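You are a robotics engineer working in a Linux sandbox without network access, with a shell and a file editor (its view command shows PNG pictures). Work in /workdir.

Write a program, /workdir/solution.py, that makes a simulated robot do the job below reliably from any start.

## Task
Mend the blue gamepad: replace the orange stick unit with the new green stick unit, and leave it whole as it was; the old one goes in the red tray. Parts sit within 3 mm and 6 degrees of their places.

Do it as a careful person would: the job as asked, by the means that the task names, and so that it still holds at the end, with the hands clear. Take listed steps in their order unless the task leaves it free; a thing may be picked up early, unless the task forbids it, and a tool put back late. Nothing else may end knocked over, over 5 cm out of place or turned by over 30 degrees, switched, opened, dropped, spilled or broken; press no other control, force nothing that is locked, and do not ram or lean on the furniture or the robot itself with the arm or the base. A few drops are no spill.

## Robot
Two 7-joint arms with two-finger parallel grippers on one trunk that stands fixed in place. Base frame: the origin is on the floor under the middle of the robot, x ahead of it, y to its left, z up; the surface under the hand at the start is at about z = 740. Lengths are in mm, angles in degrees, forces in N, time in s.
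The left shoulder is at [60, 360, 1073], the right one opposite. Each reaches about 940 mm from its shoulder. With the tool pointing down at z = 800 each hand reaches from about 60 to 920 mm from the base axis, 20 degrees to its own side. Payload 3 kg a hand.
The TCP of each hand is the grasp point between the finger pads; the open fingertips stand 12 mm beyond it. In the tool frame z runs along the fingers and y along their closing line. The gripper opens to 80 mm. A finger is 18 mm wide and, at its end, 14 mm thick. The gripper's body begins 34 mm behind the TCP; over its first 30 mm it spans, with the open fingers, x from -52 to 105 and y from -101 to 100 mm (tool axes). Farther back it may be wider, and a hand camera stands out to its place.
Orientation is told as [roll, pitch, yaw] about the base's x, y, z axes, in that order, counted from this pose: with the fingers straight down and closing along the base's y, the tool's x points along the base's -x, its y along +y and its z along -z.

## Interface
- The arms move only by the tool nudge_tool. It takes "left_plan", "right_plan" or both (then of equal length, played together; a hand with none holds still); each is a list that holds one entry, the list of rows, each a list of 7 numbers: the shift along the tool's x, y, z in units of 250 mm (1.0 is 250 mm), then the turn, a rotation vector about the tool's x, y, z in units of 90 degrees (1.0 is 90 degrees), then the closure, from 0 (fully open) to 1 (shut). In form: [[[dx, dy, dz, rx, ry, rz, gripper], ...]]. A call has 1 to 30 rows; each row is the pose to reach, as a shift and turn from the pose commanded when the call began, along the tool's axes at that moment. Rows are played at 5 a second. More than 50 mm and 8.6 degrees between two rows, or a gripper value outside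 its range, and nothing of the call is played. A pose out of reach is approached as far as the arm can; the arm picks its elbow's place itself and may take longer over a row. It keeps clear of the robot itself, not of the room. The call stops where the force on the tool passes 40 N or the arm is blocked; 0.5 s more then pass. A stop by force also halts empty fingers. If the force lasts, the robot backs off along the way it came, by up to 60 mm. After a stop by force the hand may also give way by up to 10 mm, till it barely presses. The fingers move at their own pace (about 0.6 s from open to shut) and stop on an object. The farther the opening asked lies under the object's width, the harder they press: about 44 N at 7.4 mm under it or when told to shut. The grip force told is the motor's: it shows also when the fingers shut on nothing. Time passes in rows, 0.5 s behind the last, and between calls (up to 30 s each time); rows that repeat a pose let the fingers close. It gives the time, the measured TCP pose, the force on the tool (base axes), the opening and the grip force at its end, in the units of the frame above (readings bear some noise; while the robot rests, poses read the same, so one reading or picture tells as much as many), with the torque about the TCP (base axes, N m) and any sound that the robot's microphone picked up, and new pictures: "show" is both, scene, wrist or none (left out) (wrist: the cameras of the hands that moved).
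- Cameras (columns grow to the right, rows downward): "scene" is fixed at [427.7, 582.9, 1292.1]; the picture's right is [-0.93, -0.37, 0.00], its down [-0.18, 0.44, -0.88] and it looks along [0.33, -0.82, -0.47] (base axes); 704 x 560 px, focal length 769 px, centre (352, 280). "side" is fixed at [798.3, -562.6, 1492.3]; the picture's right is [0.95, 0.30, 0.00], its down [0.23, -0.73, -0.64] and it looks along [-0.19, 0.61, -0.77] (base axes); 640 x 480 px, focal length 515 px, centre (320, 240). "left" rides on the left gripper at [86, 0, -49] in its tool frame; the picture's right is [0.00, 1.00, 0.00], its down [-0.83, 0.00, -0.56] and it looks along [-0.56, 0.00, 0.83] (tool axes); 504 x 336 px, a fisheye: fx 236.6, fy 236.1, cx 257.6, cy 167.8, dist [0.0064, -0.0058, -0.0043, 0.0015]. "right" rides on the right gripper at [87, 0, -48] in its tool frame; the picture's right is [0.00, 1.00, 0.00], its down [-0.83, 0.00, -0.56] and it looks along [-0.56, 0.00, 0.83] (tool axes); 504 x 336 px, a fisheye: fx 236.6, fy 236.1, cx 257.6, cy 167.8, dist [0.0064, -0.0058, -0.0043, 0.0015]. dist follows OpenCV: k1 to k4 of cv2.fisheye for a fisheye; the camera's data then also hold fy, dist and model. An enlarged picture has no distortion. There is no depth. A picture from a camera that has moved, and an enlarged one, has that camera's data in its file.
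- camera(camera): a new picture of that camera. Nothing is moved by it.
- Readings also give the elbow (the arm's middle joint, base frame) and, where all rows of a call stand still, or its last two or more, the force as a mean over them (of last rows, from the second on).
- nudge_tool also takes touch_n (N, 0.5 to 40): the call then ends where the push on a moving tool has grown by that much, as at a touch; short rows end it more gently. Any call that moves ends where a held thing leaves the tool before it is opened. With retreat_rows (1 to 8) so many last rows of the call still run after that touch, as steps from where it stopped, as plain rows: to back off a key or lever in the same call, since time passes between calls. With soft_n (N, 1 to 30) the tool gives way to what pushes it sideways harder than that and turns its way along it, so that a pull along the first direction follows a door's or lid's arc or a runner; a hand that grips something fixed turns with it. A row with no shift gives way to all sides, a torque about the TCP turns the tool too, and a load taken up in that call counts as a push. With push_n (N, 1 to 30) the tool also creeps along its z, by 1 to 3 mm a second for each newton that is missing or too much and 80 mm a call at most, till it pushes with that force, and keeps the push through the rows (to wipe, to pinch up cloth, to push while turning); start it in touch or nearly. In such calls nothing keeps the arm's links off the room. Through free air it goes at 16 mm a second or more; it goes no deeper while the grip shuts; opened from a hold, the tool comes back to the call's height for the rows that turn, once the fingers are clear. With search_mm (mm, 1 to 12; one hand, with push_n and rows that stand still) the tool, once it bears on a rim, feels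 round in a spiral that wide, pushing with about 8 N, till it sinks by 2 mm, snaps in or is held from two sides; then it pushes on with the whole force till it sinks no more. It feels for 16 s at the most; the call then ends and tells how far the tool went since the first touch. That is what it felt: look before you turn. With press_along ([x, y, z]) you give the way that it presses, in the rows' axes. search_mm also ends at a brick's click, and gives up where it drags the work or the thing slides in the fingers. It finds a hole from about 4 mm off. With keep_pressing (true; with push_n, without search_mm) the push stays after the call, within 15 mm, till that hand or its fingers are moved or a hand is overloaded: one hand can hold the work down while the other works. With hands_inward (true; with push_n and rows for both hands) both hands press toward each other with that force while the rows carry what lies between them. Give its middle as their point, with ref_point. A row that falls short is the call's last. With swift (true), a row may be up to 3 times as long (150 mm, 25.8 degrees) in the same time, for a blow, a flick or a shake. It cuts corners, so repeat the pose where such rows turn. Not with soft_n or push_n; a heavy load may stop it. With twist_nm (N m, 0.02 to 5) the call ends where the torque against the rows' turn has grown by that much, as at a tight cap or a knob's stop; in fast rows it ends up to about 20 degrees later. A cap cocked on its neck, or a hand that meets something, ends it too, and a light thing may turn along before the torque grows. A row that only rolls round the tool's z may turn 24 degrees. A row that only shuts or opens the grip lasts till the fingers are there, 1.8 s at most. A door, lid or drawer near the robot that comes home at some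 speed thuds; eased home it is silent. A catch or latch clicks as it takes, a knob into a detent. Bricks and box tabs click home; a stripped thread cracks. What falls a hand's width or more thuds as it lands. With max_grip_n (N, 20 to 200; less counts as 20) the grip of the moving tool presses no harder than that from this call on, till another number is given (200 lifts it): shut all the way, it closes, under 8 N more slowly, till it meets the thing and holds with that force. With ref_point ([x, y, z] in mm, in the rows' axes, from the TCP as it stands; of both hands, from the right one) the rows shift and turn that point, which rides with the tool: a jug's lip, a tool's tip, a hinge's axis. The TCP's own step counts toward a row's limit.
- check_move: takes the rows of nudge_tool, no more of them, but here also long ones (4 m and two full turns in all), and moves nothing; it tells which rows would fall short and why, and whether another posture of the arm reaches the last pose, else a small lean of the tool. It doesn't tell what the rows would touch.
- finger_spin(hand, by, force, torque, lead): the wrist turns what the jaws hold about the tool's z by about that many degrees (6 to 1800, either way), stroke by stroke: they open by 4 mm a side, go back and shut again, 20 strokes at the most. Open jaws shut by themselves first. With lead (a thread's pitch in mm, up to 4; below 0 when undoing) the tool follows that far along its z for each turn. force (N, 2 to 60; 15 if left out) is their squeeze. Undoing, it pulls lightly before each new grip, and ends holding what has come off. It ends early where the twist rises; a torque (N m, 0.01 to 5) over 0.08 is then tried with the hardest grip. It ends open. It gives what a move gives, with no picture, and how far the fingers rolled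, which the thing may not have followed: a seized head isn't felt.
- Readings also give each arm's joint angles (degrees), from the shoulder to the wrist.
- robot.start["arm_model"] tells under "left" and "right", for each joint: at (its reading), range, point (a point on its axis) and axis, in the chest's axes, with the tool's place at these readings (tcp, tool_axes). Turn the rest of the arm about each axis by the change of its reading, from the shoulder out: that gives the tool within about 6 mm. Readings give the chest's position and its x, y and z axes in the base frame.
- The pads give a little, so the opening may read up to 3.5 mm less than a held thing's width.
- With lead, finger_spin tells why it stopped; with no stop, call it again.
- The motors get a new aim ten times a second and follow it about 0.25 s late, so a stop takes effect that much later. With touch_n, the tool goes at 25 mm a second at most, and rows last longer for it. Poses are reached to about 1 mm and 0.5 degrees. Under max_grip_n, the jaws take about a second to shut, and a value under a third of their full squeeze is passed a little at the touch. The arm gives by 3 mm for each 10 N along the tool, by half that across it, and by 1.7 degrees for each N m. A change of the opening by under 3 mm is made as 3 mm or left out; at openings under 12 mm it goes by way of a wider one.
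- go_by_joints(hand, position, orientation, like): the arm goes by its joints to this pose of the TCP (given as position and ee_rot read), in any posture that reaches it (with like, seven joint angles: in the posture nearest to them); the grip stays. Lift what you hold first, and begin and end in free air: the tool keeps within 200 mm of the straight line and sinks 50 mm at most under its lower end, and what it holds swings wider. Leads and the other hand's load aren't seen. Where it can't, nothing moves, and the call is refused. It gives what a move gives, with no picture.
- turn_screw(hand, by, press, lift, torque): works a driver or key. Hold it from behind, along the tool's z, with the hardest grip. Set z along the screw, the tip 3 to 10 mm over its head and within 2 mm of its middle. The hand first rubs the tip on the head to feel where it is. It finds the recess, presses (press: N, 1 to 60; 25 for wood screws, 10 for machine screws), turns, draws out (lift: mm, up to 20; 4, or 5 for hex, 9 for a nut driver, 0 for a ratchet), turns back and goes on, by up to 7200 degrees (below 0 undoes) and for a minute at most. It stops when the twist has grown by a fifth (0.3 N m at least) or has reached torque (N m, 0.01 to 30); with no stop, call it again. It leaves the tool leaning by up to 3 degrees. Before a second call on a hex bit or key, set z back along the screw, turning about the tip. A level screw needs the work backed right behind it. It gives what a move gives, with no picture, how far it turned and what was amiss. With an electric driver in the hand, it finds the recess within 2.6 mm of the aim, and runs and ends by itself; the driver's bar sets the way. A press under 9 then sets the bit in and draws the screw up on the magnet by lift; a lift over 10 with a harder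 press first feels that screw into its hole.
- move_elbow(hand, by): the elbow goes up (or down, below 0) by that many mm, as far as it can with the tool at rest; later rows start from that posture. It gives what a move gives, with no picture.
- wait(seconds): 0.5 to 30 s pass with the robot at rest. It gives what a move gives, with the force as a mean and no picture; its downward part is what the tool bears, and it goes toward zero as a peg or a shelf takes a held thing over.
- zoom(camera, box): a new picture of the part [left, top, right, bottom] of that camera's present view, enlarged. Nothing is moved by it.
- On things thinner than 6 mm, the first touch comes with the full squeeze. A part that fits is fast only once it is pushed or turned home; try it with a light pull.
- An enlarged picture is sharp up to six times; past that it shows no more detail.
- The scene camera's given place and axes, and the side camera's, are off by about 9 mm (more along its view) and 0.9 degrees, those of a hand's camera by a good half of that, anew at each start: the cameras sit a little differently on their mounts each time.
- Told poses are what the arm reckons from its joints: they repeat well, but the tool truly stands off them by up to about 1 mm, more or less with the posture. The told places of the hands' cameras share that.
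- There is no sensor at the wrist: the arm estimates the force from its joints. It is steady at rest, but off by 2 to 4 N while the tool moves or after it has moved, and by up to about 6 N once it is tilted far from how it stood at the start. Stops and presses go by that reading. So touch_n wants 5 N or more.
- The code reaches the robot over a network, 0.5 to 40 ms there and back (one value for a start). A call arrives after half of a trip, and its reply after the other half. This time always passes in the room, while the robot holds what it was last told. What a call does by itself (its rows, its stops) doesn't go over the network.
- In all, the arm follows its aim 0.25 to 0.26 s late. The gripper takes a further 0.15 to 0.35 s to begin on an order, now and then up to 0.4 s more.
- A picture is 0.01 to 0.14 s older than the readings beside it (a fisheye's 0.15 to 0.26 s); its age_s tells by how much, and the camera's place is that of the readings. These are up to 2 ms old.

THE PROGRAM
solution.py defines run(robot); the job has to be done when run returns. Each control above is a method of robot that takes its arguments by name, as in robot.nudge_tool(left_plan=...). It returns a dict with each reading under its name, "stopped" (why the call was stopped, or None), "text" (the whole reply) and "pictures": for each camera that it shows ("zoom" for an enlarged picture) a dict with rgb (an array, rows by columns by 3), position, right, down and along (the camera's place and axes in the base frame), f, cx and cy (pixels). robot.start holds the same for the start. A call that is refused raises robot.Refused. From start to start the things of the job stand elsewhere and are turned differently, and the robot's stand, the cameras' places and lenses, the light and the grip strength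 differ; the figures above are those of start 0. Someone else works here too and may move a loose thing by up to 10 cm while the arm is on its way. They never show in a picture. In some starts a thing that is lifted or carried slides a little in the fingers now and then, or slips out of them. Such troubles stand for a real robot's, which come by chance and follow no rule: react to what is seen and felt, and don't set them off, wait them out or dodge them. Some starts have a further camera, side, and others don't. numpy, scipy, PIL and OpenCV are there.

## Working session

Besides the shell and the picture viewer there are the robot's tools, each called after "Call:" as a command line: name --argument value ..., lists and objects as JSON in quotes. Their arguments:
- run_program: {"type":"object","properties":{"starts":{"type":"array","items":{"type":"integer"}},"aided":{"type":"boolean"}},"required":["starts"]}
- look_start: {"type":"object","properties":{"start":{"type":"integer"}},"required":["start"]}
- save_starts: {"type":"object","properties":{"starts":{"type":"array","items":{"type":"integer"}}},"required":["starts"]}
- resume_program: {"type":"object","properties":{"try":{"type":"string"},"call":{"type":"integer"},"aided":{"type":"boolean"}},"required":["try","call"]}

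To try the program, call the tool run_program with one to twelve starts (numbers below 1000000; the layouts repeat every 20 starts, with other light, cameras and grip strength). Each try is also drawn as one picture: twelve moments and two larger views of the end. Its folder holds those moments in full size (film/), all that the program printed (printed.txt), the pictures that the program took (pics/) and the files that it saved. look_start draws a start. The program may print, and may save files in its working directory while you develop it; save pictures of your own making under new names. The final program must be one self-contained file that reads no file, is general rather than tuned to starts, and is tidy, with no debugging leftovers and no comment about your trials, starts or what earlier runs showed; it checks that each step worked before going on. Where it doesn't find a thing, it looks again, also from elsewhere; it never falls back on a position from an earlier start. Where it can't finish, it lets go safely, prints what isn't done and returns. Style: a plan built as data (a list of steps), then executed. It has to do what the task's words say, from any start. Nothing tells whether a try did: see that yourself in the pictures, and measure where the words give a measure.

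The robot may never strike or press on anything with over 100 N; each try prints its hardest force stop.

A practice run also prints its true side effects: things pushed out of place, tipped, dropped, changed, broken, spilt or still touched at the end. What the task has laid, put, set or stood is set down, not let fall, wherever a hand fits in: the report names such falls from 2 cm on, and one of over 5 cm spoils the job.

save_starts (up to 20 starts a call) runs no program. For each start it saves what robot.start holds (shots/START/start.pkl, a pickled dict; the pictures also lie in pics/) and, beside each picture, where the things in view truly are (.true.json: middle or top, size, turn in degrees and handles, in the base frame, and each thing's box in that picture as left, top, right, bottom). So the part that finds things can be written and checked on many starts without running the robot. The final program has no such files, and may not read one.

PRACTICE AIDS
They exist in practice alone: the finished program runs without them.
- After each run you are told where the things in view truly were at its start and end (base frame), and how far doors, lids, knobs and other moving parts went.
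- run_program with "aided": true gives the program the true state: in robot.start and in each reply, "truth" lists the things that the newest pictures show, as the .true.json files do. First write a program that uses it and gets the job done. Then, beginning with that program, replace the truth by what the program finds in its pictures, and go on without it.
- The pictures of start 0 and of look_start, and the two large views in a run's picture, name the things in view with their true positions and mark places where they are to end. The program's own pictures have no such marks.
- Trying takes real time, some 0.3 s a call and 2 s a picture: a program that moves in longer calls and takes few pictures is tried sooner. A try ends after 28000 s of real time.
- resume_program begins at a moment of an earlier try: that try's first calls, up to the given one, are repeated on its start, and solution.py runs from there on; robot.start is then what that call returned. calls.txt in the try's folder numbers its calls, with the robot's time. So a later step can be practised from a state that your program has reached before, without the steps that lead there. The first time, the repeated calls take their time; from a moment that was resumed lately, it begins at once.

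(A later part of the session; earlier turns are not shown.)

Call:
run_program --starts '[22,24,25,26,27,29,31,33,35,36]' --aided true

```text
start 22: the program ran to its end; ended at 47 s after 36 calls; force stops 0; side effects: none; picture: runs/020_start22/film.png
truly, at the start (base frame, mm): green stick unit middle [759.0, 45.0, 761.0], turned -22.0 degrees; black thumb grip middle [676.0, 118.0, 787.0], turned -90.0 degrees; black thumb grip middle [676.0, 83.0, 787.0], turned -90.0 degrees; stick cover middle [679.0, 100.0, 771.0], turned -90.0 degrees; mend tray top [760.0, -95.0, 750.0], turned -90.0 degrees; red tray middle [760.0, -95.0, 757.0], turned -90.0 degrees; blue gamepad middle [671.0, 100.0, 760.0], turned -90.0 degrees; brown work board middle [700.0, 100.0, 762.0], turned -90.0 degrees; blue jack plug middle [788.0, -326.0, 746.0], turned -90.0 degrees; yellow jack plug middle [816.0, -344.0, 746.0], turned -90.0 degrees; blue patch lead middle [653.0, -428.0, 742.0]; yellow patch lead middle [679.0, -428.0, 742.0]; white patch lead middle [704.0, -428.0, 742.0]; red patch lead middle [731.0, -428.0, 742.0]; white jack plug middle [844.0, -362.0, 746.0], turned -90.0 degrees
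truly, at the end (base frame, mm): green stick unit middle [766.0, 137.0, 761.0], turned 16.0 degrees; black thumb grip middle [676.0, 118.0, 787.0], turned -90.0 degrees; black thumb grip middle [676.0, 83.0, 787.0], turned -90.0 degrees; stick cover middle [679.0, 100.0, 771.0], turned -90.0 degrees; mend tray top [760.0, -95.0, 750.0], turned -90.0 degrees; brown work board middle [700.0, 100.0, 762.0], turned -90.0 degrees; blue gamepad middle [671.0, 100.0, 760.0], turned -90.0 degrees; blue gamepad leaflet middle [965.0, 154.0, 873.0], turned -93.0 degrees; red tray middle [760.0, -95.0, 757.0], turned -90.0 degrees; yellow cloth middle [649.0, 652.0, 763.0], its own corners [[647.0, 658.0, 741.0], [619.0, 557.0, 741.0], [631.0, 627.0, 800.0], [670.0, 770.0, 741.0]], 22% lying open
Not done: bring new unit board - the right hand did not get where it was sent

start 24: the program ran to its end; ended at 359 s after 296 calls; force stops 0; side effects: none; picture: runs/020_start24/film.png
truly, at the start (base frame, mm): green stick unit middle [817.0, 111.0, 761.0], turned 168.0 degrees; black thumb grip middle [676.0, -82.0, 787.0], turned -90.0 degrees; black thumb grip middle [676.0, -117.0, 787.0], turned -90.0 degrees; stick cover middle [679.0, -100.0, 771.0], turned -90.0 degrees; mend tray top [760.0, -295.0, 750.0], turned -90.0 degrees; blue gamepad middle [672.0, -100.0, 760.0], turned -90.0 degrees; brown work board middle [700.0, -100.0, 762.0], turned -90.0 degrees; yellow cloth middle [649.0, 452.0, 763.0], its own corners [[647.0, 458.0, 741.0], [619.0, 357.0, 741.0], [632.0, 427.0, 800.0], [670.0, 570.0, 741.0]], 22% lying open; red tray middle [760.0, -295.0, 757.0], turned -90.0 degrees
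truly, at the end (base frame, mm): green stick unit middle [676.0, -82.0, 772.0], turned 90.0 degrees; green stick unit middle [676.0, -117.0, 772.0], turned -90.0 degrees; black thumb grip middle [676.0, -82.0, 787.0], turned -86.0 degrees; black thumb grip middle [676.0, -118.0, 787.0], turned -90.0 degrees; stick cover middle [679.0, -100.0, 771.0], turned -90.0 degrees; orange stick unit middle [757.0, -291.0, 765.0], turned -90.0 degrees; mend tray top [760.0, -295.0, 750.0], turned -90.0 degrees; yellow cloth middle [649.0, 452.0, 763.0], its own corners [[647.0, 458.0, 741.0], [619.0, 357.0, 741.0], [632.0, 427.0, 800.0], [670.0, 570.0, 741.0]], 22% lying open; blue patch lead middle [654.0, -628.0, 742.0]; yellow patch lead middle [679.0, -628.0, 742.0]; white patch lead middle [704.0, -628.0, 742.0]; red tray middle [760.0, -295.0, 757.0], turned -90.0 degrees; red patch lead middle [731.0, -628.0, 742.0]; blue jack plug middle [788.0, -526.0, 746.0], turned -90.0 degrees; green patch lead middle [758.0, -628.0, 742.0]; yellow jack plug middle [816.0, -544.0, 746.0], turned -90.0 degrees
The gamepad is mended.

start 25: the program ran to its end; ended at 345 s after 295 calls; force stops 0; side effects: none; picture: runs/020_start25/film.png
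truly, at the start (base frame, mm): green stick unit middle [660.0, 113.0, 761.0], turned -145.0 degrees; black thumb grip middle [626.0, 18.0, 787.0], turned -90.0 degrees; black thumb grip middle [626.0, -17.0, 787.0], turned -90.0 degrees; stick cover middle [629.0, 0.0, 771.0], turned -90.0 degrees; mend tray top [710.0, -195.0, 750.0], turned -90.0 degrees; blue gamepad middle [622.0, 0.0, 760.0], turned -90.0 degrees; brown work board middle [650.0, 0.0, 762.0], turned -90.0 degrees; red tray middle [710.0, -195.0, 757.0], turned -90.0 degrees; blue gamepad leaflet middle [909.0, -74.0, 873.0], turned -89.0 degrees; yellow cloth middle [599.0, 551.0, 763.0], its own corners [[598.0, 558.0, 741.0], [569.0, 457.0, 741.0], [582.0, 527.0, 800.0], [620.0, 669.0, 741.0]], 22% lying open; blue jack plug middle [738.0, -426.0, 746.0], turned -90.0 degrees; blue patch lead middle [603.0, -528.0, 742.0]
truly, at the end (base frame, mm): green stick unit middle [626.0, 17.0, 772.0], turned -90.0 degrees; green stick unit middle [626.0, -18.0, 772.0], turned -90.0 degrees; black thumb grip middle [627.0, 17.0, 787.0], turned -92.0 degrees; black thumb grip middle [626.0, -19.0, 787.0], turned -87.0 degrees; stick cover middle [629.0, -1.0, 771.0], turned -90.0 degrees; orange stick unit middle [708.0, -194.0, 765.0], turned -90.0 degrees; mend tray top [710.0, -195.0, 750.0], turned -90.0 degrees; yellow cloth middle [599.0, 551.0, 763.0], its own corners [[598.0, 558.0, 741.0], [569.0, 457.0, 741.0], [582.0, 527.0, 800.0], [620.0, 669.0, 741.0]], 22% lying open; blue patch lead middle [603.0, -528.0, 742.0]; yellow patch lead middle [628.0, -528.0, 742.0]; white patch lead middle [654.0, -528.0, 742.0]; red patch lead middle [681.0, -528.0, 742.0]; green patch lead middle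 [708.0, -528.0, 742.0]; blue jack plug middle [738.0, -426.0, 746.0], turned -90.0 degrees; yellow jack plug middle [766.0, -444.0, 746.0], turned -90.0 degrees; white jack plug middle [794.0, -462.0, 746.0], turned -90.0 degrees
The gamepad is mended.

start 26: the program ran to its end; ended at 351 s after 295 calls; force stops 0; side effects: none; picture: runs/020_start26/film.png
truly, at the start (base frame, mm): green stick unit middle [777.0, 193.0, 761.0], turned 45.0 degrees; black thumb grip middle [626.0, 68.0, 787.0], turned -90.0 degrees; black thumb grip middle [626.0, 33.0, 787.0], turned -90.0 degrees; stick cover middle [629.0, 50.0, 771.0], turned -90.0 degrees; mend tray top [710.0, -145.0, 750.0], turned -90.0 degrees; red tray middle [710.0, -145.0, 757.0], turned -90.0 degrees; blue gamepad middle [622.0, 50.0, 760.0], turned -90.0 degrees; blue jack plug middle [738.0, -376.0, 746.0], turned -90.0 degrees; brown work board middle [650.0, 50.0, 762.0], turned -90.0 degrees; yellow jack plug middle [766.0, -394.0, 746.0], turned -90.0 degrees; blue patch lead middle [604.0, -478.0, 742.0]; yellow patch lead middle [629.0, -478.0, 742.0]; white patch lead middle [654.0, -478.0, 742.0]; red patch lead middle [681.0, -478.0, 742.0]; white jack plug middle [794.0, -412.0, 746.0], turned -90.0 degrees; green patch lead middle [708.0, -478.0, 742.0]
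truly, at the end (base frame, mm): green stick unit middle [626.0, 68.0, 772.0], turned 90.0 degrees; green stick unit middle [626.0, 33.0, 772.0], turned -90.0 degrees; black thumb grip middle [626.0, 67.0, 787.0], turned -91.0 degrees; black thumb grip middle [627.0, 33.0, 787.0], turned -90.0 degrees; stick cover middle [629.0, 50.0, 772.0], turned -90.0 degrees; orange stick unit middle [707.0, -144.0, 765.0], turned -90.0 degrees; mend tray top [710.0, -145.0, 750.0], turned -90.0 degrees; blue patch lead middle [604.0, -478.0, 742.0]; yellow patch lead middle [629.0, -478.0, 742.0]; white patch lead middle [654.0, -478.0, 742.0]; yellow cloth middle [599.0, 602.0, 763.0], its own corners [[597.0, 608.0, 741.0], [569.0, 507.0, 741.0], [581.0, 577.0, 800.0], [620.0, 720.0, 741.0]], 22% lying open; red patch lead middle [681.0, -478.0, 742.0]; green patch lead middle [708.0, -478.0, 742.0]; blue jack plug middle [738.0, -376.0, 746.0], turned -90.0 degrees; yellow jack plug middle [766.0, -394.0, 746.0], turned -90.0 degrees; blue jack plug middle [738.0, -580.0, 746.0], turned -90.0 degrees
The gamepad is mended.

start 27: the program ran to its end; ended at 161 s after 127 calls; force stops 0; side effects: mend cover is still touched; picture: runs/020_start27/film.png
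truly, at the start (base frame, mm): green stick unit middle [755.0, 105.0, 763.0], turned 45.0 degrees; black thumb grip middle [626.0, -82.0, 787.0], turned -90.0 degrees; black thumb grip middle [626.0, -117.0, 787.0], turned -90.0 degrees; stick cover middle [629.0, -100.0, 771.0], turned -90.0 degrees; mend tray top [710.0, -295.0, 750.0], turned -90.0 degrees; red tray middle [710.0, -295.0, 757.0], turned -90.0 degrees; blue jack plug middle [738.0, -526.0, 746.0], turned -90.0 degrees; blue gamepad middle [622.0, -100.0, 760.0], turned -90.0 degrees; blue patch lead middle [604.0, -628.0, 742.0]; yellow patch lead middle [629.0, -628.0, 742.0]; yellow cloth middle [599.0, 452.0, 763.0], its own corners [[597.0, 458.0, 741.0], [569.0, 357.0, 741.0], [582.0, 427.0, 800.0], [620.0, 570.0, 741.0]], 22% lying open; white patch lead middle [654.0, -628.0, 742.0]; yellow jack plug middle [766.0, -544.0, 746.0], turned -90.0 degrees; brown work board middle [650.0, -100.0, 762.0], turned -90.0 degrees; red patch lead middle [681.0, -628.0, 742.0]; green patch lead middle [708.0, -628.0, 742.0]
truly, at the end (base frame, mm): green stick unit middle [546.0, -101.0, 761.0], turned 91.0 degrees; green stick unit middle [626.0, -118.0, 772.0], turned -90.0 degrees; black thumb grip middle [635.0, -225.0, 754.0], turned -90.0 degrees; black thumb grip middle [564.0, -314.0, 754.0], turned -90.0 degrees; stick cover middle [580.0, -206.0, 786.0], turned -22.0 degrees; orange stick unit middle [626.0, -83.0, 772.0], turned -90.0 degrees; mend tray top [710.0, -295.0, 750.0], turned -90.0 degrees; blue gamepad middle [622.0, -100.0, 760.0], turned -90.0 degrees; brown work board middle [650.0, -100.0, 762.0], turned -90.0 degrees; red tray middle [710.0, -295.0, 757.0], turned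 -90.0 degrees; yellow cloth middle [599.0, 452.0, 763.0], its own corners [[597.0, 458.0, 741.0], [569.0, 357.0, 741.0], [582.0, 427.0, 800.0], [620.0, 570.0, 741.0]], 22% lying open; blue gamepad leaflet middle [913.0, -172.0, 873.0], turned -87.0 degrees; blue jack plug middle [738.0, -526.0, 746.0], turned -90.0 degrees; yellow jack plug middle [766.0, -544.0, 746.0], turned -90.0 degrees; white jack plug middle [795.0, -562.0, 746.0], turned -90.0 degrees; blue patch lead middle [604.0, -628.0, 742.0]
Not done: bring cover board - the right hand did not get where it was sent

start 29: the program ran to its end; ended at 59 s after 50 calls; force stops 0; side effects: none; picture: runs/020_start29/film.png
truly, at the start (base frame, mm): green stick unit middle [739.0, 257.0, 761.0], turned -125.0 degrees; black thumb grip middle [726.0, 68.0, 787.0], turned -90.0 degrees; black thumb grip middle [726.0, 33.0, 787.0], turned -90.0 degrees; stick cover middle [729.0, 50.0, 771.0], turned -90.0 degrees; mend tray top [810.0, -145.0, 750.0], turned -90.0 degrees; red tray middle [810.0, -145.0, 757.0], turned -90.0 degrees; blue gamepad middle [722.0, 50.0, 760.0], turned -90.0 degrees; brown work board middle [750.0, 50.0, 762.0], turned -90.0 degrees; blue jack plug middle [838.0, -376.0, 746.0], turned -90.0 degrees; blue patch lead middle [704.0, -478.0, 742.0]
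truly, at the end (base frame, mm): green stick unit middle [693.0, 157.0, 761.0], turned -116.0 degrees; black thumb grip middle [726.0, 68.0, 787.0], turned -90.0 degrees; black thumb grip middle [726.0, 33.0, 787.0], turned -90.0 degrees; stick cover middle [729.0, 50.0, 771.0], turned -90.0 degrees; mend tray top [810.0, -145.0, 750.0], turned -90.0 degrees; blue gamepad middle [722.0, 50.0, 760.0], turned -90.0 degrees; brown work board middle [750.0, 50.0, 762.0], turned -90.0 degrees; red tray middle [810.0, -145.0, 757.0], turned -90.0 degrees; blue gamepad leaflet middle [1006.0, 48.0, 873.0], turned -87.0 degrees; blue patch lead middle [704.0, -478.0, 742.0]; yellow patch lead middle [729.0, -478.0, 742.0]; white patch lead middle [754.0, -478.0, 742.0]; red patch lead middle [781.0, -478.0, 742.0]; green patch lead middle [808.0, -478.0, 742.0]; blue jack plug middle [838.0, -376.0, 746.0], turned -90.0 degrees
Not done: bring new unit board - the left hand did not get where it was sent

start 31: the program ran to its end; ended at 350 s after 257 calls; force stops 0; side effects: none; picture: runs/020_start31/film.png
truly, at the start (base frame, mm): green stick unit middle [727.0, 182.0, 761.0], turned -130.0 degrees; black thumb grip middle [676.0, 68.0, 787.0], turned -90.0 degrees; black thumb grip middle [676.0, 33.0, 787.0], turned -90.0 degrees; stick cover middle [679.0, 50.0, 771.0], turned -90.0 degrees; mend tray top [760.0, -145.0, 750.0], turned -90.0 degrees; red tray middle [760.0, -145.0, 757.0], turned -90.0 degrees; blue gamepad middle [672.0, 50.0, 760.0], turned -90.0 degrees; brown work board middle [700.0, 50.0, 762.0], turned -90.0 degrees; blue jack plug middle [788.0, -376.0, 746.0], turned -90.0 degrees; yellow cloth middle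 [649.0, 602.0, 763.0], its own corners [[647.0, 608.0, 741.0], [619.0, 507.0, 741.0], [631.0, 577.0, 800.0], [670.0, 720.0, 741.0]], 22% lying open; blue patch lead middle [654.0, -478.0, 742.0]; yellow patch lead middle [679.0, -478.0, 742.0]; yellow jack plug middle [816.0, -394.0, 746.0], turned -90.0 degrees; white patch lead middle [704.0, -478.0, 742.0]; red patch lead middle [731.0, -478.0, 742.0]; green patch lead middle [758.0, -478.0, 742.0]
truly, at the end (base frame, mm): green stick unit middle [677.0, 68.0, 772.0], turned -90.0 degrees; green stick unit middle [676.0, 33.0, 772.0], turned -90.0 degrees; black thumb grip middle [685.0, -76.0, 754.0], turned -90.0 degrees; black thumb grip middle [614.0, -167.0, 754.0], turned -90.0 degrees; stick cover middle [635.0, -94.0, 755.0], turned -93.0 degrees; orange stick unit middle [756.0, -144.0, 765.0], turned -90.0 degrees; mend tray top [760.0, -145.0, 750.0], turned -90.0 degrees; blue gamepad leaflet middle [945.0, 32.0, 873.0], turned -90.0 degrees; brown work board middle [700.0, 50.0, 762.0], turned -90.0 degrees; blue gamepad middle [672.0, 50.0, 760.0], turned -90.0 degrees; red tray middle [760.0, -145.0, 757.0], turned -90.0 degrees; yellow cloth middle [649.0, 602.0, 763.0], its own corners [[647.0, 608.0, 741.0], [619.0, 507.0, 741.0], [631.0, 577.0, 800.0], [670.0, 720.0, 741.0]], 22% lying open; blue jack plug middle [788.0, -376.0, 746.0], turned -90.0 degrees; yellow jack plug middle [816.0, -394.0, 746.0], turned -90.0 degrees; white jack plug middle [844.0, -412.0, 746.0], turned -90.0 degrees
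Not done: bring cover home - the right hand did not get where it was sent

start 33: the program ran to its end; ended at 20 s after 18 calls; force stops 0; side effects: none; picture: runs/020_start33/film.png
truly, at the start (base frame, mm): green stick unit middle [706.0, 32.0, 761.0], turned 75.0 degrees; black thumb grip middle [626.0, -32.0, 787.0], turned -90.0 degrees; black thumb grip middle [626.0, -67.0, 787.0], turned -90.0 degrees; stick cover middle [629.0, -50.0, 771.0], turned -90.0 degrees; mend tray top [710.0, -245.0, 750.0], turned -90.0 degrees; yellow cloth middle [599.0, 502.0, 763.0], its own corners [[597.0, 508.0, 741.0], [569.0, 407.0, 741.0], [582.0, 477.0, 800.0], [620.0, 620.0, 741.0]], 22% lying open; blue gamepad middle [622.0, -50.0, 760.0], turned -90.0 degrees; brown work board middle [650.0, -50.0, 762.0], turned -90.0 degrees; red tray middle [710.0, -245.0, 757.0], turned -90.0 degrees; blue gamepad leaflet middle [896.0, -31.0, 873.0], turned -90.0 degrees
truly, at the end (base frame, mm): green stick unit middle [706.0, 32.0, 761.0], turned 75.0 degrees; green stick unit middle [626.0, -67.0, 772.0], turned -90.0 degrees; black thumb grip middle [626.0, -32.0, 787.0], turned -90.0 degrees; black thumb grip middle [626.0, -67.0, 787.0], turned -90.0 degrees; stick cover middle [629.0, -50.0, 771.0], turned -90.0 degrees; orange stick unit middle [626.0, -32.0, 772.0], turned -90.0 degrees; mend tray top [710.0, -245.0, 750.0], turned -90.0 degrees; blue gamepad middle [622.0, -50.0, 760.0], turned -90.0 degrees; brown work board middle [650.0, -50.0, 762.0], turned -90.0 degrees; red tray middle [710.0, -245.0, 757.0], turned -90.0 degrees; blue gamepad leaflet middle [896.0, -31.0, 873.0], turned -90.0 degrees; yellow cloth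 middle [599.0, 502.0, 763.0], its own corners [[597.0, 508.0, 741.0], [569.0, 407.0, 741.0], [582.0, 477.0, 800.0], [620.0, 620.0, 741.0]], 22% lying open; blue jack plug middle [738.0, -476.0, 746.0], turned -90.0 degrees
Not done: survey - the right camera could not be calibrated

start 35: the program ran to its end; ended at 751 s after 564 calls; force stops 0; side effects: none; picture: runs/020_start35/film.png
truly, at the start (base frame, mm): green stick unit middle [793.0, 99.0, 758.0], turned -50.0 degrees; black thumb grip middle [626.0, 18.0, 787.0], turned -90.0 degrees; black thumb grip middle [626.0, -17.0, 787.0], turned -90.0 degrees; stick cover middle [629.0, 0.0, 771.0], turned -90.0 degrees; mend tray top [710.0, -195.0, 750.0], turned -90.0 degrees; red tray middle [710.0, -195.0, 757.0], turned -90.0 degrees; blue gamepad middle [622.0, 0.0, 760.0], turned -90.0 degrees; brown work board middle [650.0, 0.0, 762.0], turned -90.0 degrees; blue jack plug middle [738.0, -426.0, 746.0], turned -90.0 degrees; yellow jack plug middle [766.0, -444.0, 746.0], turned -90.0 degrees; yellow cloth middle [599.0, 552.0, 763.0], its own corners [[597.0, 558.0, 741.0], [569.0, 457.0, 741.0], [581.0, 527.0, 800.0], [620.0, 670.0, 741.0]], 22% lying open; blue gamepad leaflet middle [920.0, 64.0, 873.0], turned -89.0 degrees; blue patch lead middle [604.0, -528.0, 742.0]; yellow patch lead middle [629.0, -528.0, 742.0]; white patch lead middle [654.0, -528.0, 742.0]
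truly, at the end (base frame, mm): green stick unit middle [626.0, 18.0, 772.0], turned -90.0 degrees; green stick unit middle [626.0, -17.0, 772.0], turned -90.0 degrees; black thumb grip middle [365.0, -475.0, 749.0], turned 6.0 degrees; black thumb grip middle [626.0, 18.0, 787.0], turned -87.0 degrees; stick cover middle [629.0, 0.0, 772.0], turned -90.0 degrees; orange stick unit middle [708.0, -193.0, 765.0], turned -90.0 degrees; mend tray top [710.0, -195.0, 750.0], turned -90.0 degrees; red tray middle [710.0, -195.0, 757.0], turned -90.0 degrees; brown work board middle [650.0, 0.0, 762.0], turned -90.0 degrees; blue gamepad middle [622.0, 0.0, 760.0], turned -90.0 degrees; blue jack plug middle [738.0, -426.0, 746.0], turned -90.0 degrees; yellow jack plug middle [766.0, -444.0, 746.0], turned -90.0 degrees; white jack plug middle [794.0, -462.0, 746.0], turned -90.0 degrees; yellow cloth middle [599.0, 552.0, 763.0], its own corners [[597.0, 558.0, 741.0], [569.0, 457.0, 741.0], [581.0, 527.0, 800.0], [620.0, 670.0, 741.0]], 22% lying open; red jack plug middle [823.0, -480.0, 746.0], turned -90.0 degrees; blue gamepad leaflet middle [920.0, 64.0, 873.0], turned -89.0 degrees
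Not done: bring right thumb grip home - the right thumb grip is no longer where it was

start 36: the program ran to its end; ended at 351 s after 296 calls; force stops 0; side effects: none; picture: runs/020_start36/film.png
truly, at the start (base frame, mm): green stick unit middle [687.0, 158.0, 761.0], turned -64.0 degrees; black thumb grip middle [626.0, -32.0, 787.0], turned -90.0 degrees; black thumb grip middle [626.0, -67.0, 787.0], turned -90.0 degrees; stick cover middle [629.0, -50.0, 771.0], turned -90.0 degrees; mend tray top [710.0, -245.0, 750.0], turned -90.0 degrees; blue gamepad middle [622.0, -50.0, 760.0], turned -90.0 degrees; brown work board middle [650.0, -50.0, 762.0], turned -90.0 degrees; blue gamepad leaflet middle [912.0, -32.0, 873.0], turned -92.0 degrees; red tray middle [710.0, -245.0, 757.0], turned -90.0 degrees; blue jack plug middle [738.0, -476.0, 746.0], turned -90.0 degrees; blue patch lead middle [604.0, -578.0, 742.0]; yellow patch lead middle [629.0, -578.0, 742.0]; white patch lead middle [654.0, -578.0, 742.0]; yellow jack plug middle [766.0, -494.0, 746.0], turned -90.0 degrees; red patch lead middle [681.0, -578.0, 742.0]; green patch lead middle [708.0, -578.0, 742.0]
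truly, at the end (base frame, mm): green stick unit middle [627.0, -32.0, 772.0], turned -90.0 degrees; green stick unit middle [627.0, -68.0, 772.0], turned -90.0 degrees; black thumb grip middle [627.0, -32.0, 787.0], turned -89.0 degrees; black thumb grip middle [627.0, -68.0, 787.0], turned -90.0 degrees; stick cover middle [630.0, -50.0, 771.0], turned -90.0 degrees; orange stick unit middle [706.0, -242.0, 765.0], turned -90.0 degrees; mend tray top [710.0, -245.0, 750.0], turned -90.0 degrees; yellow cloth middle [599.0, 502.0, 763.0], its own corners [[597.0, 508.0, 741.0], [569.0, 407.0, 741.0], [582.0, 477.0, 800.0], [620.0, 620.0, 741.0]], 22% lying open; blue patch lead middle [604.0, -578.0, 742.0]; yellow patch lead middle [629.0, -578.0, 742.0]; white patch lead middle [654.0, -578.0, 742.0]; red patch lead middle [681.0, -578.0, 742.0]; blue jack plug middle [738.0, -476.0, 746.0], turned -90.0 degrees; green patch lead middle [708.0, -578.0, 742.0]; red tray middle [710.0, -245.0, 757.0], turned -90.0 degrees; yellow jack plug middle [766.0, -494.0, 746.0], turned -90.0 degrees
The gamepad is mended.
```

```bash
cd /workdir; for d in runs/020_*; do echo $d; grep '!!!\|left the\|thud' $d/log.txt | cut -c1-200; done
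```

```text
runs/020_start22
!!!!! the right hand did not get where it was sent
!!!!! the right hand did not get where it was sent
!!!!! the right hand did not get where it was sent
runs/020_start24
#232 t283 r [ 684.4 -226.7  762.6] err [-0.1 -0.1 -0.1] 0.4 F [2 0 0] o 18.1 g 4.2 max_grip_n=45 ['stopped in row 3 (right hand): the held thing left the tool; the commanded pose is now the measured o
runs/020_start25
#231 t273 r [ 635.9 -126.   763.3] err [ 0.2 -0.1 -0.2] 0.1 F [0 0 4] o 17.8 g 5.6 max_grip_n=45 ['stopped in row 2 (right hand): the held thing left the tool; the commanded pose is now the measured o
#266 t311 r [ 565.7 -215.8  763.6] err [0.1 0.  0.2] 0.1 F [ 0 -1  4] o 17.9 g 4.9 max_grip_n=45 ['stopped in row 2 (right hand): the held thing left the tool; the commanded pose is now the measured o
runs/020_start26
#231 t276 r [633.9 -74.7 762.7] err [-0.1 -0.1 -0. ] 0.3 F [0 0 1] o 18.4 g 4.4 max_grip_n=45 ['stopped in row 3 (right hand): the held thing left the tool; the commanded pose is now the measured one'
runs/020_start27
#127 t161 r [ 559.3 -234.5  826.9] err [12.7 13.3  6.7] 1.7 F [1 0 7] o 0.0 g 18.9  ['stopped in row 4 (right hand): the held thing left the tool; the commanded pose is now the measured one']
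!!!!! the right hand did not get where it was sent
runs/020_start29
#50 t59 l [642.3  48.9 826.8] err [18.3 41.6  0.3] 6.7 F [-1  2  0] o 0.0 g 26.0  ['stopped in row 5 (left hand): the held thing left the tool; the commanded pose is now the measured one']
!!!!! the left hand did not get where it was sent
runs/020_start31
!!!!! the cover is no longer where it was
!!!!! the right hand did not get where it was sent
!!!!! the right hand did not get where it was sent
runs/020_start33
!!!!! the right camera could not be calibrated
runs/020_start35
!!!!! the left thumb grip is not seen in its place
#119 t152 l [675.2  64.2 829.6] err [-0.2 -1.3 -0.1] 0.1 F [-1  2  1] o 17.9 g 0.1  ['heard: thud, thud']
!!!!! the left thumb grip is no longer where it was
#208 t273 r [ 627.8 -179.5  763.1] err [-0.1  0.   0.3] 0.1 F [-2  1  3] o 17.9 g 5.3 max_grip_n=45 ['stopped in row 2 (right hand): the held thing left the tool; the commanded pose is now the measure
!!!!! the right thumb grip is no longer where it was
!!!!! the right thumb grip is no longer where it was
!!!!! the right thumb grip is no longer where it was
runs/020_start36
#267 t317 r [ 565.3 -265.   764.3] err [-0.   0.3  0.2] 0.5 F [-1  1  1] o 17.6 g 5.2 max_grip_n=45 ['stopped in row 3 (right hand): the held thing left the tool; the commanded pose is now the measure
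```

```bash
cd /workdir && ls && wc -l src/*.py && cat build.sh && cat src/p5_hand.py
```

```text
build.sh
dev
pics
runs
shots
solution.py
src
start0
summ.py
   85 src/p1_geometry.py
  233 src/p2_vision.py
   52 src/p3_shapes.py
   70 src/p4_finding.py
   93 src/p5_hand.py
  405 src/p6_job.py
  938 total
#!/bin/bash
# usage: build.sh [test-file]   (no argument: the clean program; "dev": with logging)
cd /workdir
cat src/p*.py > solution.py
if [ -n "$1" ]; then cat dev/tail_hooks.py >> solution.py; cat dev/$1.py >> solution.py; fi
python3 -c "import ast;ast.parse(open('/workdir/solution.py').read())"
# ---------------------------------------------------------------- the hands

GIVE = 0.45         # mm that the arm yields for each newton with which it presses down


class Trouble(Exception):
    """A step did not work out."""


def pointing(yaw, lean=0.0, toward=180.0):
    """Tool axes: fingers down and turned by yaw, the wrist leaning toward a compass angle."""
    hinge = turn(toward * UP) @ [0, 1, 0]
    return turn(lean * hinge) @ turn(yaw * UP) @ DOWNWARD


class Hand:
    def __init__(self, robot, side):
        self.robot, self.side = robot, side
        outward = 1 if side == 'left' else -1
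        self.shoulder = np.array([60, 360 * outward, 1073])
        self.rest = Pose([480, 430 * outward, 1000], DOWNWARD)
        self.read(robot.start)
        self.aim, self.width = self.pose, 80.0
        self.camera = Camera(robot.start['pictures'][side], self.pose)
        self.calibrated, self.load = False, None

    def read(self, reply):
        axes = Rotation.from_euler('xyz', reply[self.side + '_ee_rot'], degrees=True).as_matrix()
        self.pose = Pose(reply[self.side + '_position'], axes @ DOWNWARD)
        self.opening = reply[self.side + '_opening']
        self.force = np.array(reply[self.side + '_ft_force'], float)
        self.reply = reply

    def rows(self, goal, pace):
        shift = self.aim.R.T @ (goal.p - self.aim.p)
        spin = turn_vector(self.aim.R.T @ goal.R)
        count = int(np.clip(np.ceil(max(np.linalg.norm(shift) / pace, np.linalg.norm(spin) / 7.5)), 1, 24))
        return [[*map(float, np.r_[shift / 250, spin / 90] * (k + 1) / count), 1 - self.width / 80]
                for k in range(count)]

    def move(self, goal, pace=40.0, dwell=1, **options):
        """Goes straight to the goal; tells whether it got there unhindered."""
        rows = self.rows(goal, pace)
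        self.read(self.robot.nudge_tool(**{self.side + '_plan': [rows + rows[-1:] * dwell]}, **options))
        miss = np.r_[self.pose.p - goal.p, turn_vector(self.pose.R @ goal.R.T)]
        arrived = not self.reply['stopped'] and np.abs(miss).max() < 3
        drift = miss - 0.7 * np.clip(miss, -0.8, 0.8)
        self.aim = goal.nudged(drift) if arrived and 'push_n' not in options else self.pose
        return arrived

    def push(self, force):
        """Presses straight down with a force and eases off again; tells whether anything clicked."""
        self.move(self.aim, dwell=10, push_n=force, press_along=list(self.pose.R.T @ -UP))
        clicked, reached = 'heard' in self.reply['text'], self.pose
        self.move(self.aim.shifted(GIVE * max(self.force[2] - 2, 0) * UP), pace=4)
        self.aim = self.pose
        return clicked, reached

    def travel(self, goal, clear):
        """Goes to the goal, with the TCP no lower than `clear` on the way across."""
        stops = [goal]
        if np.linalg.norm((goal.p - self.aim.p)[:2]) > 6 or np.abs(turn_vector(goal.R @ self.aim.R.T)).max() > 12:
            stops = [pose.shifted(UP * (clear - pose.p[2])) for pose in (self.aim, goal) if pose.p[2] < clear - 1] + stops
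        for stop in stops:
            if not self.move(stop):
                raise Trouble(f'the {self.side} hand did not get where it was sent')

    def set_jaws(self, width, **options):
        if width != self.width:
            self.width = width
            self.move(self.aim, dwell=3, **options)

    def view(self, picture):
        return View(picture, self.camera, self.pose, hand_shape(self.opening))

    def look_wide(self):
        self.read(self.robot.wait(seconds=0.5))
        picture = self.robot.camera(camera=self.side)['pictures'][self.side]
        if not self.calibrated:
            self.camera.balance(picture)
        return self.view(picture)

    def look(self, point, radius):
        """An enlarged picture of what lies within `radius` mm of a point."""
        self.read(self.robot.wait(seconds=0.5))
        wide = self.view(self.camera.wide)
        size = np.array(wide.rgb.shape[1::-1])
        half = np.clip(wide.focal[0] * np.arctan2(radius, np.linalg.norm(point - wide.eye.p)), 42, 150)
        middle = np.clip(wide.project(point), half, size - half)
        box = [int(edge) for edge in np.r_[middle - half, middle + half]]
        return self.view(self.robot.zoom(camera=self.side, box=box)['pictures']['zoom'])
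```

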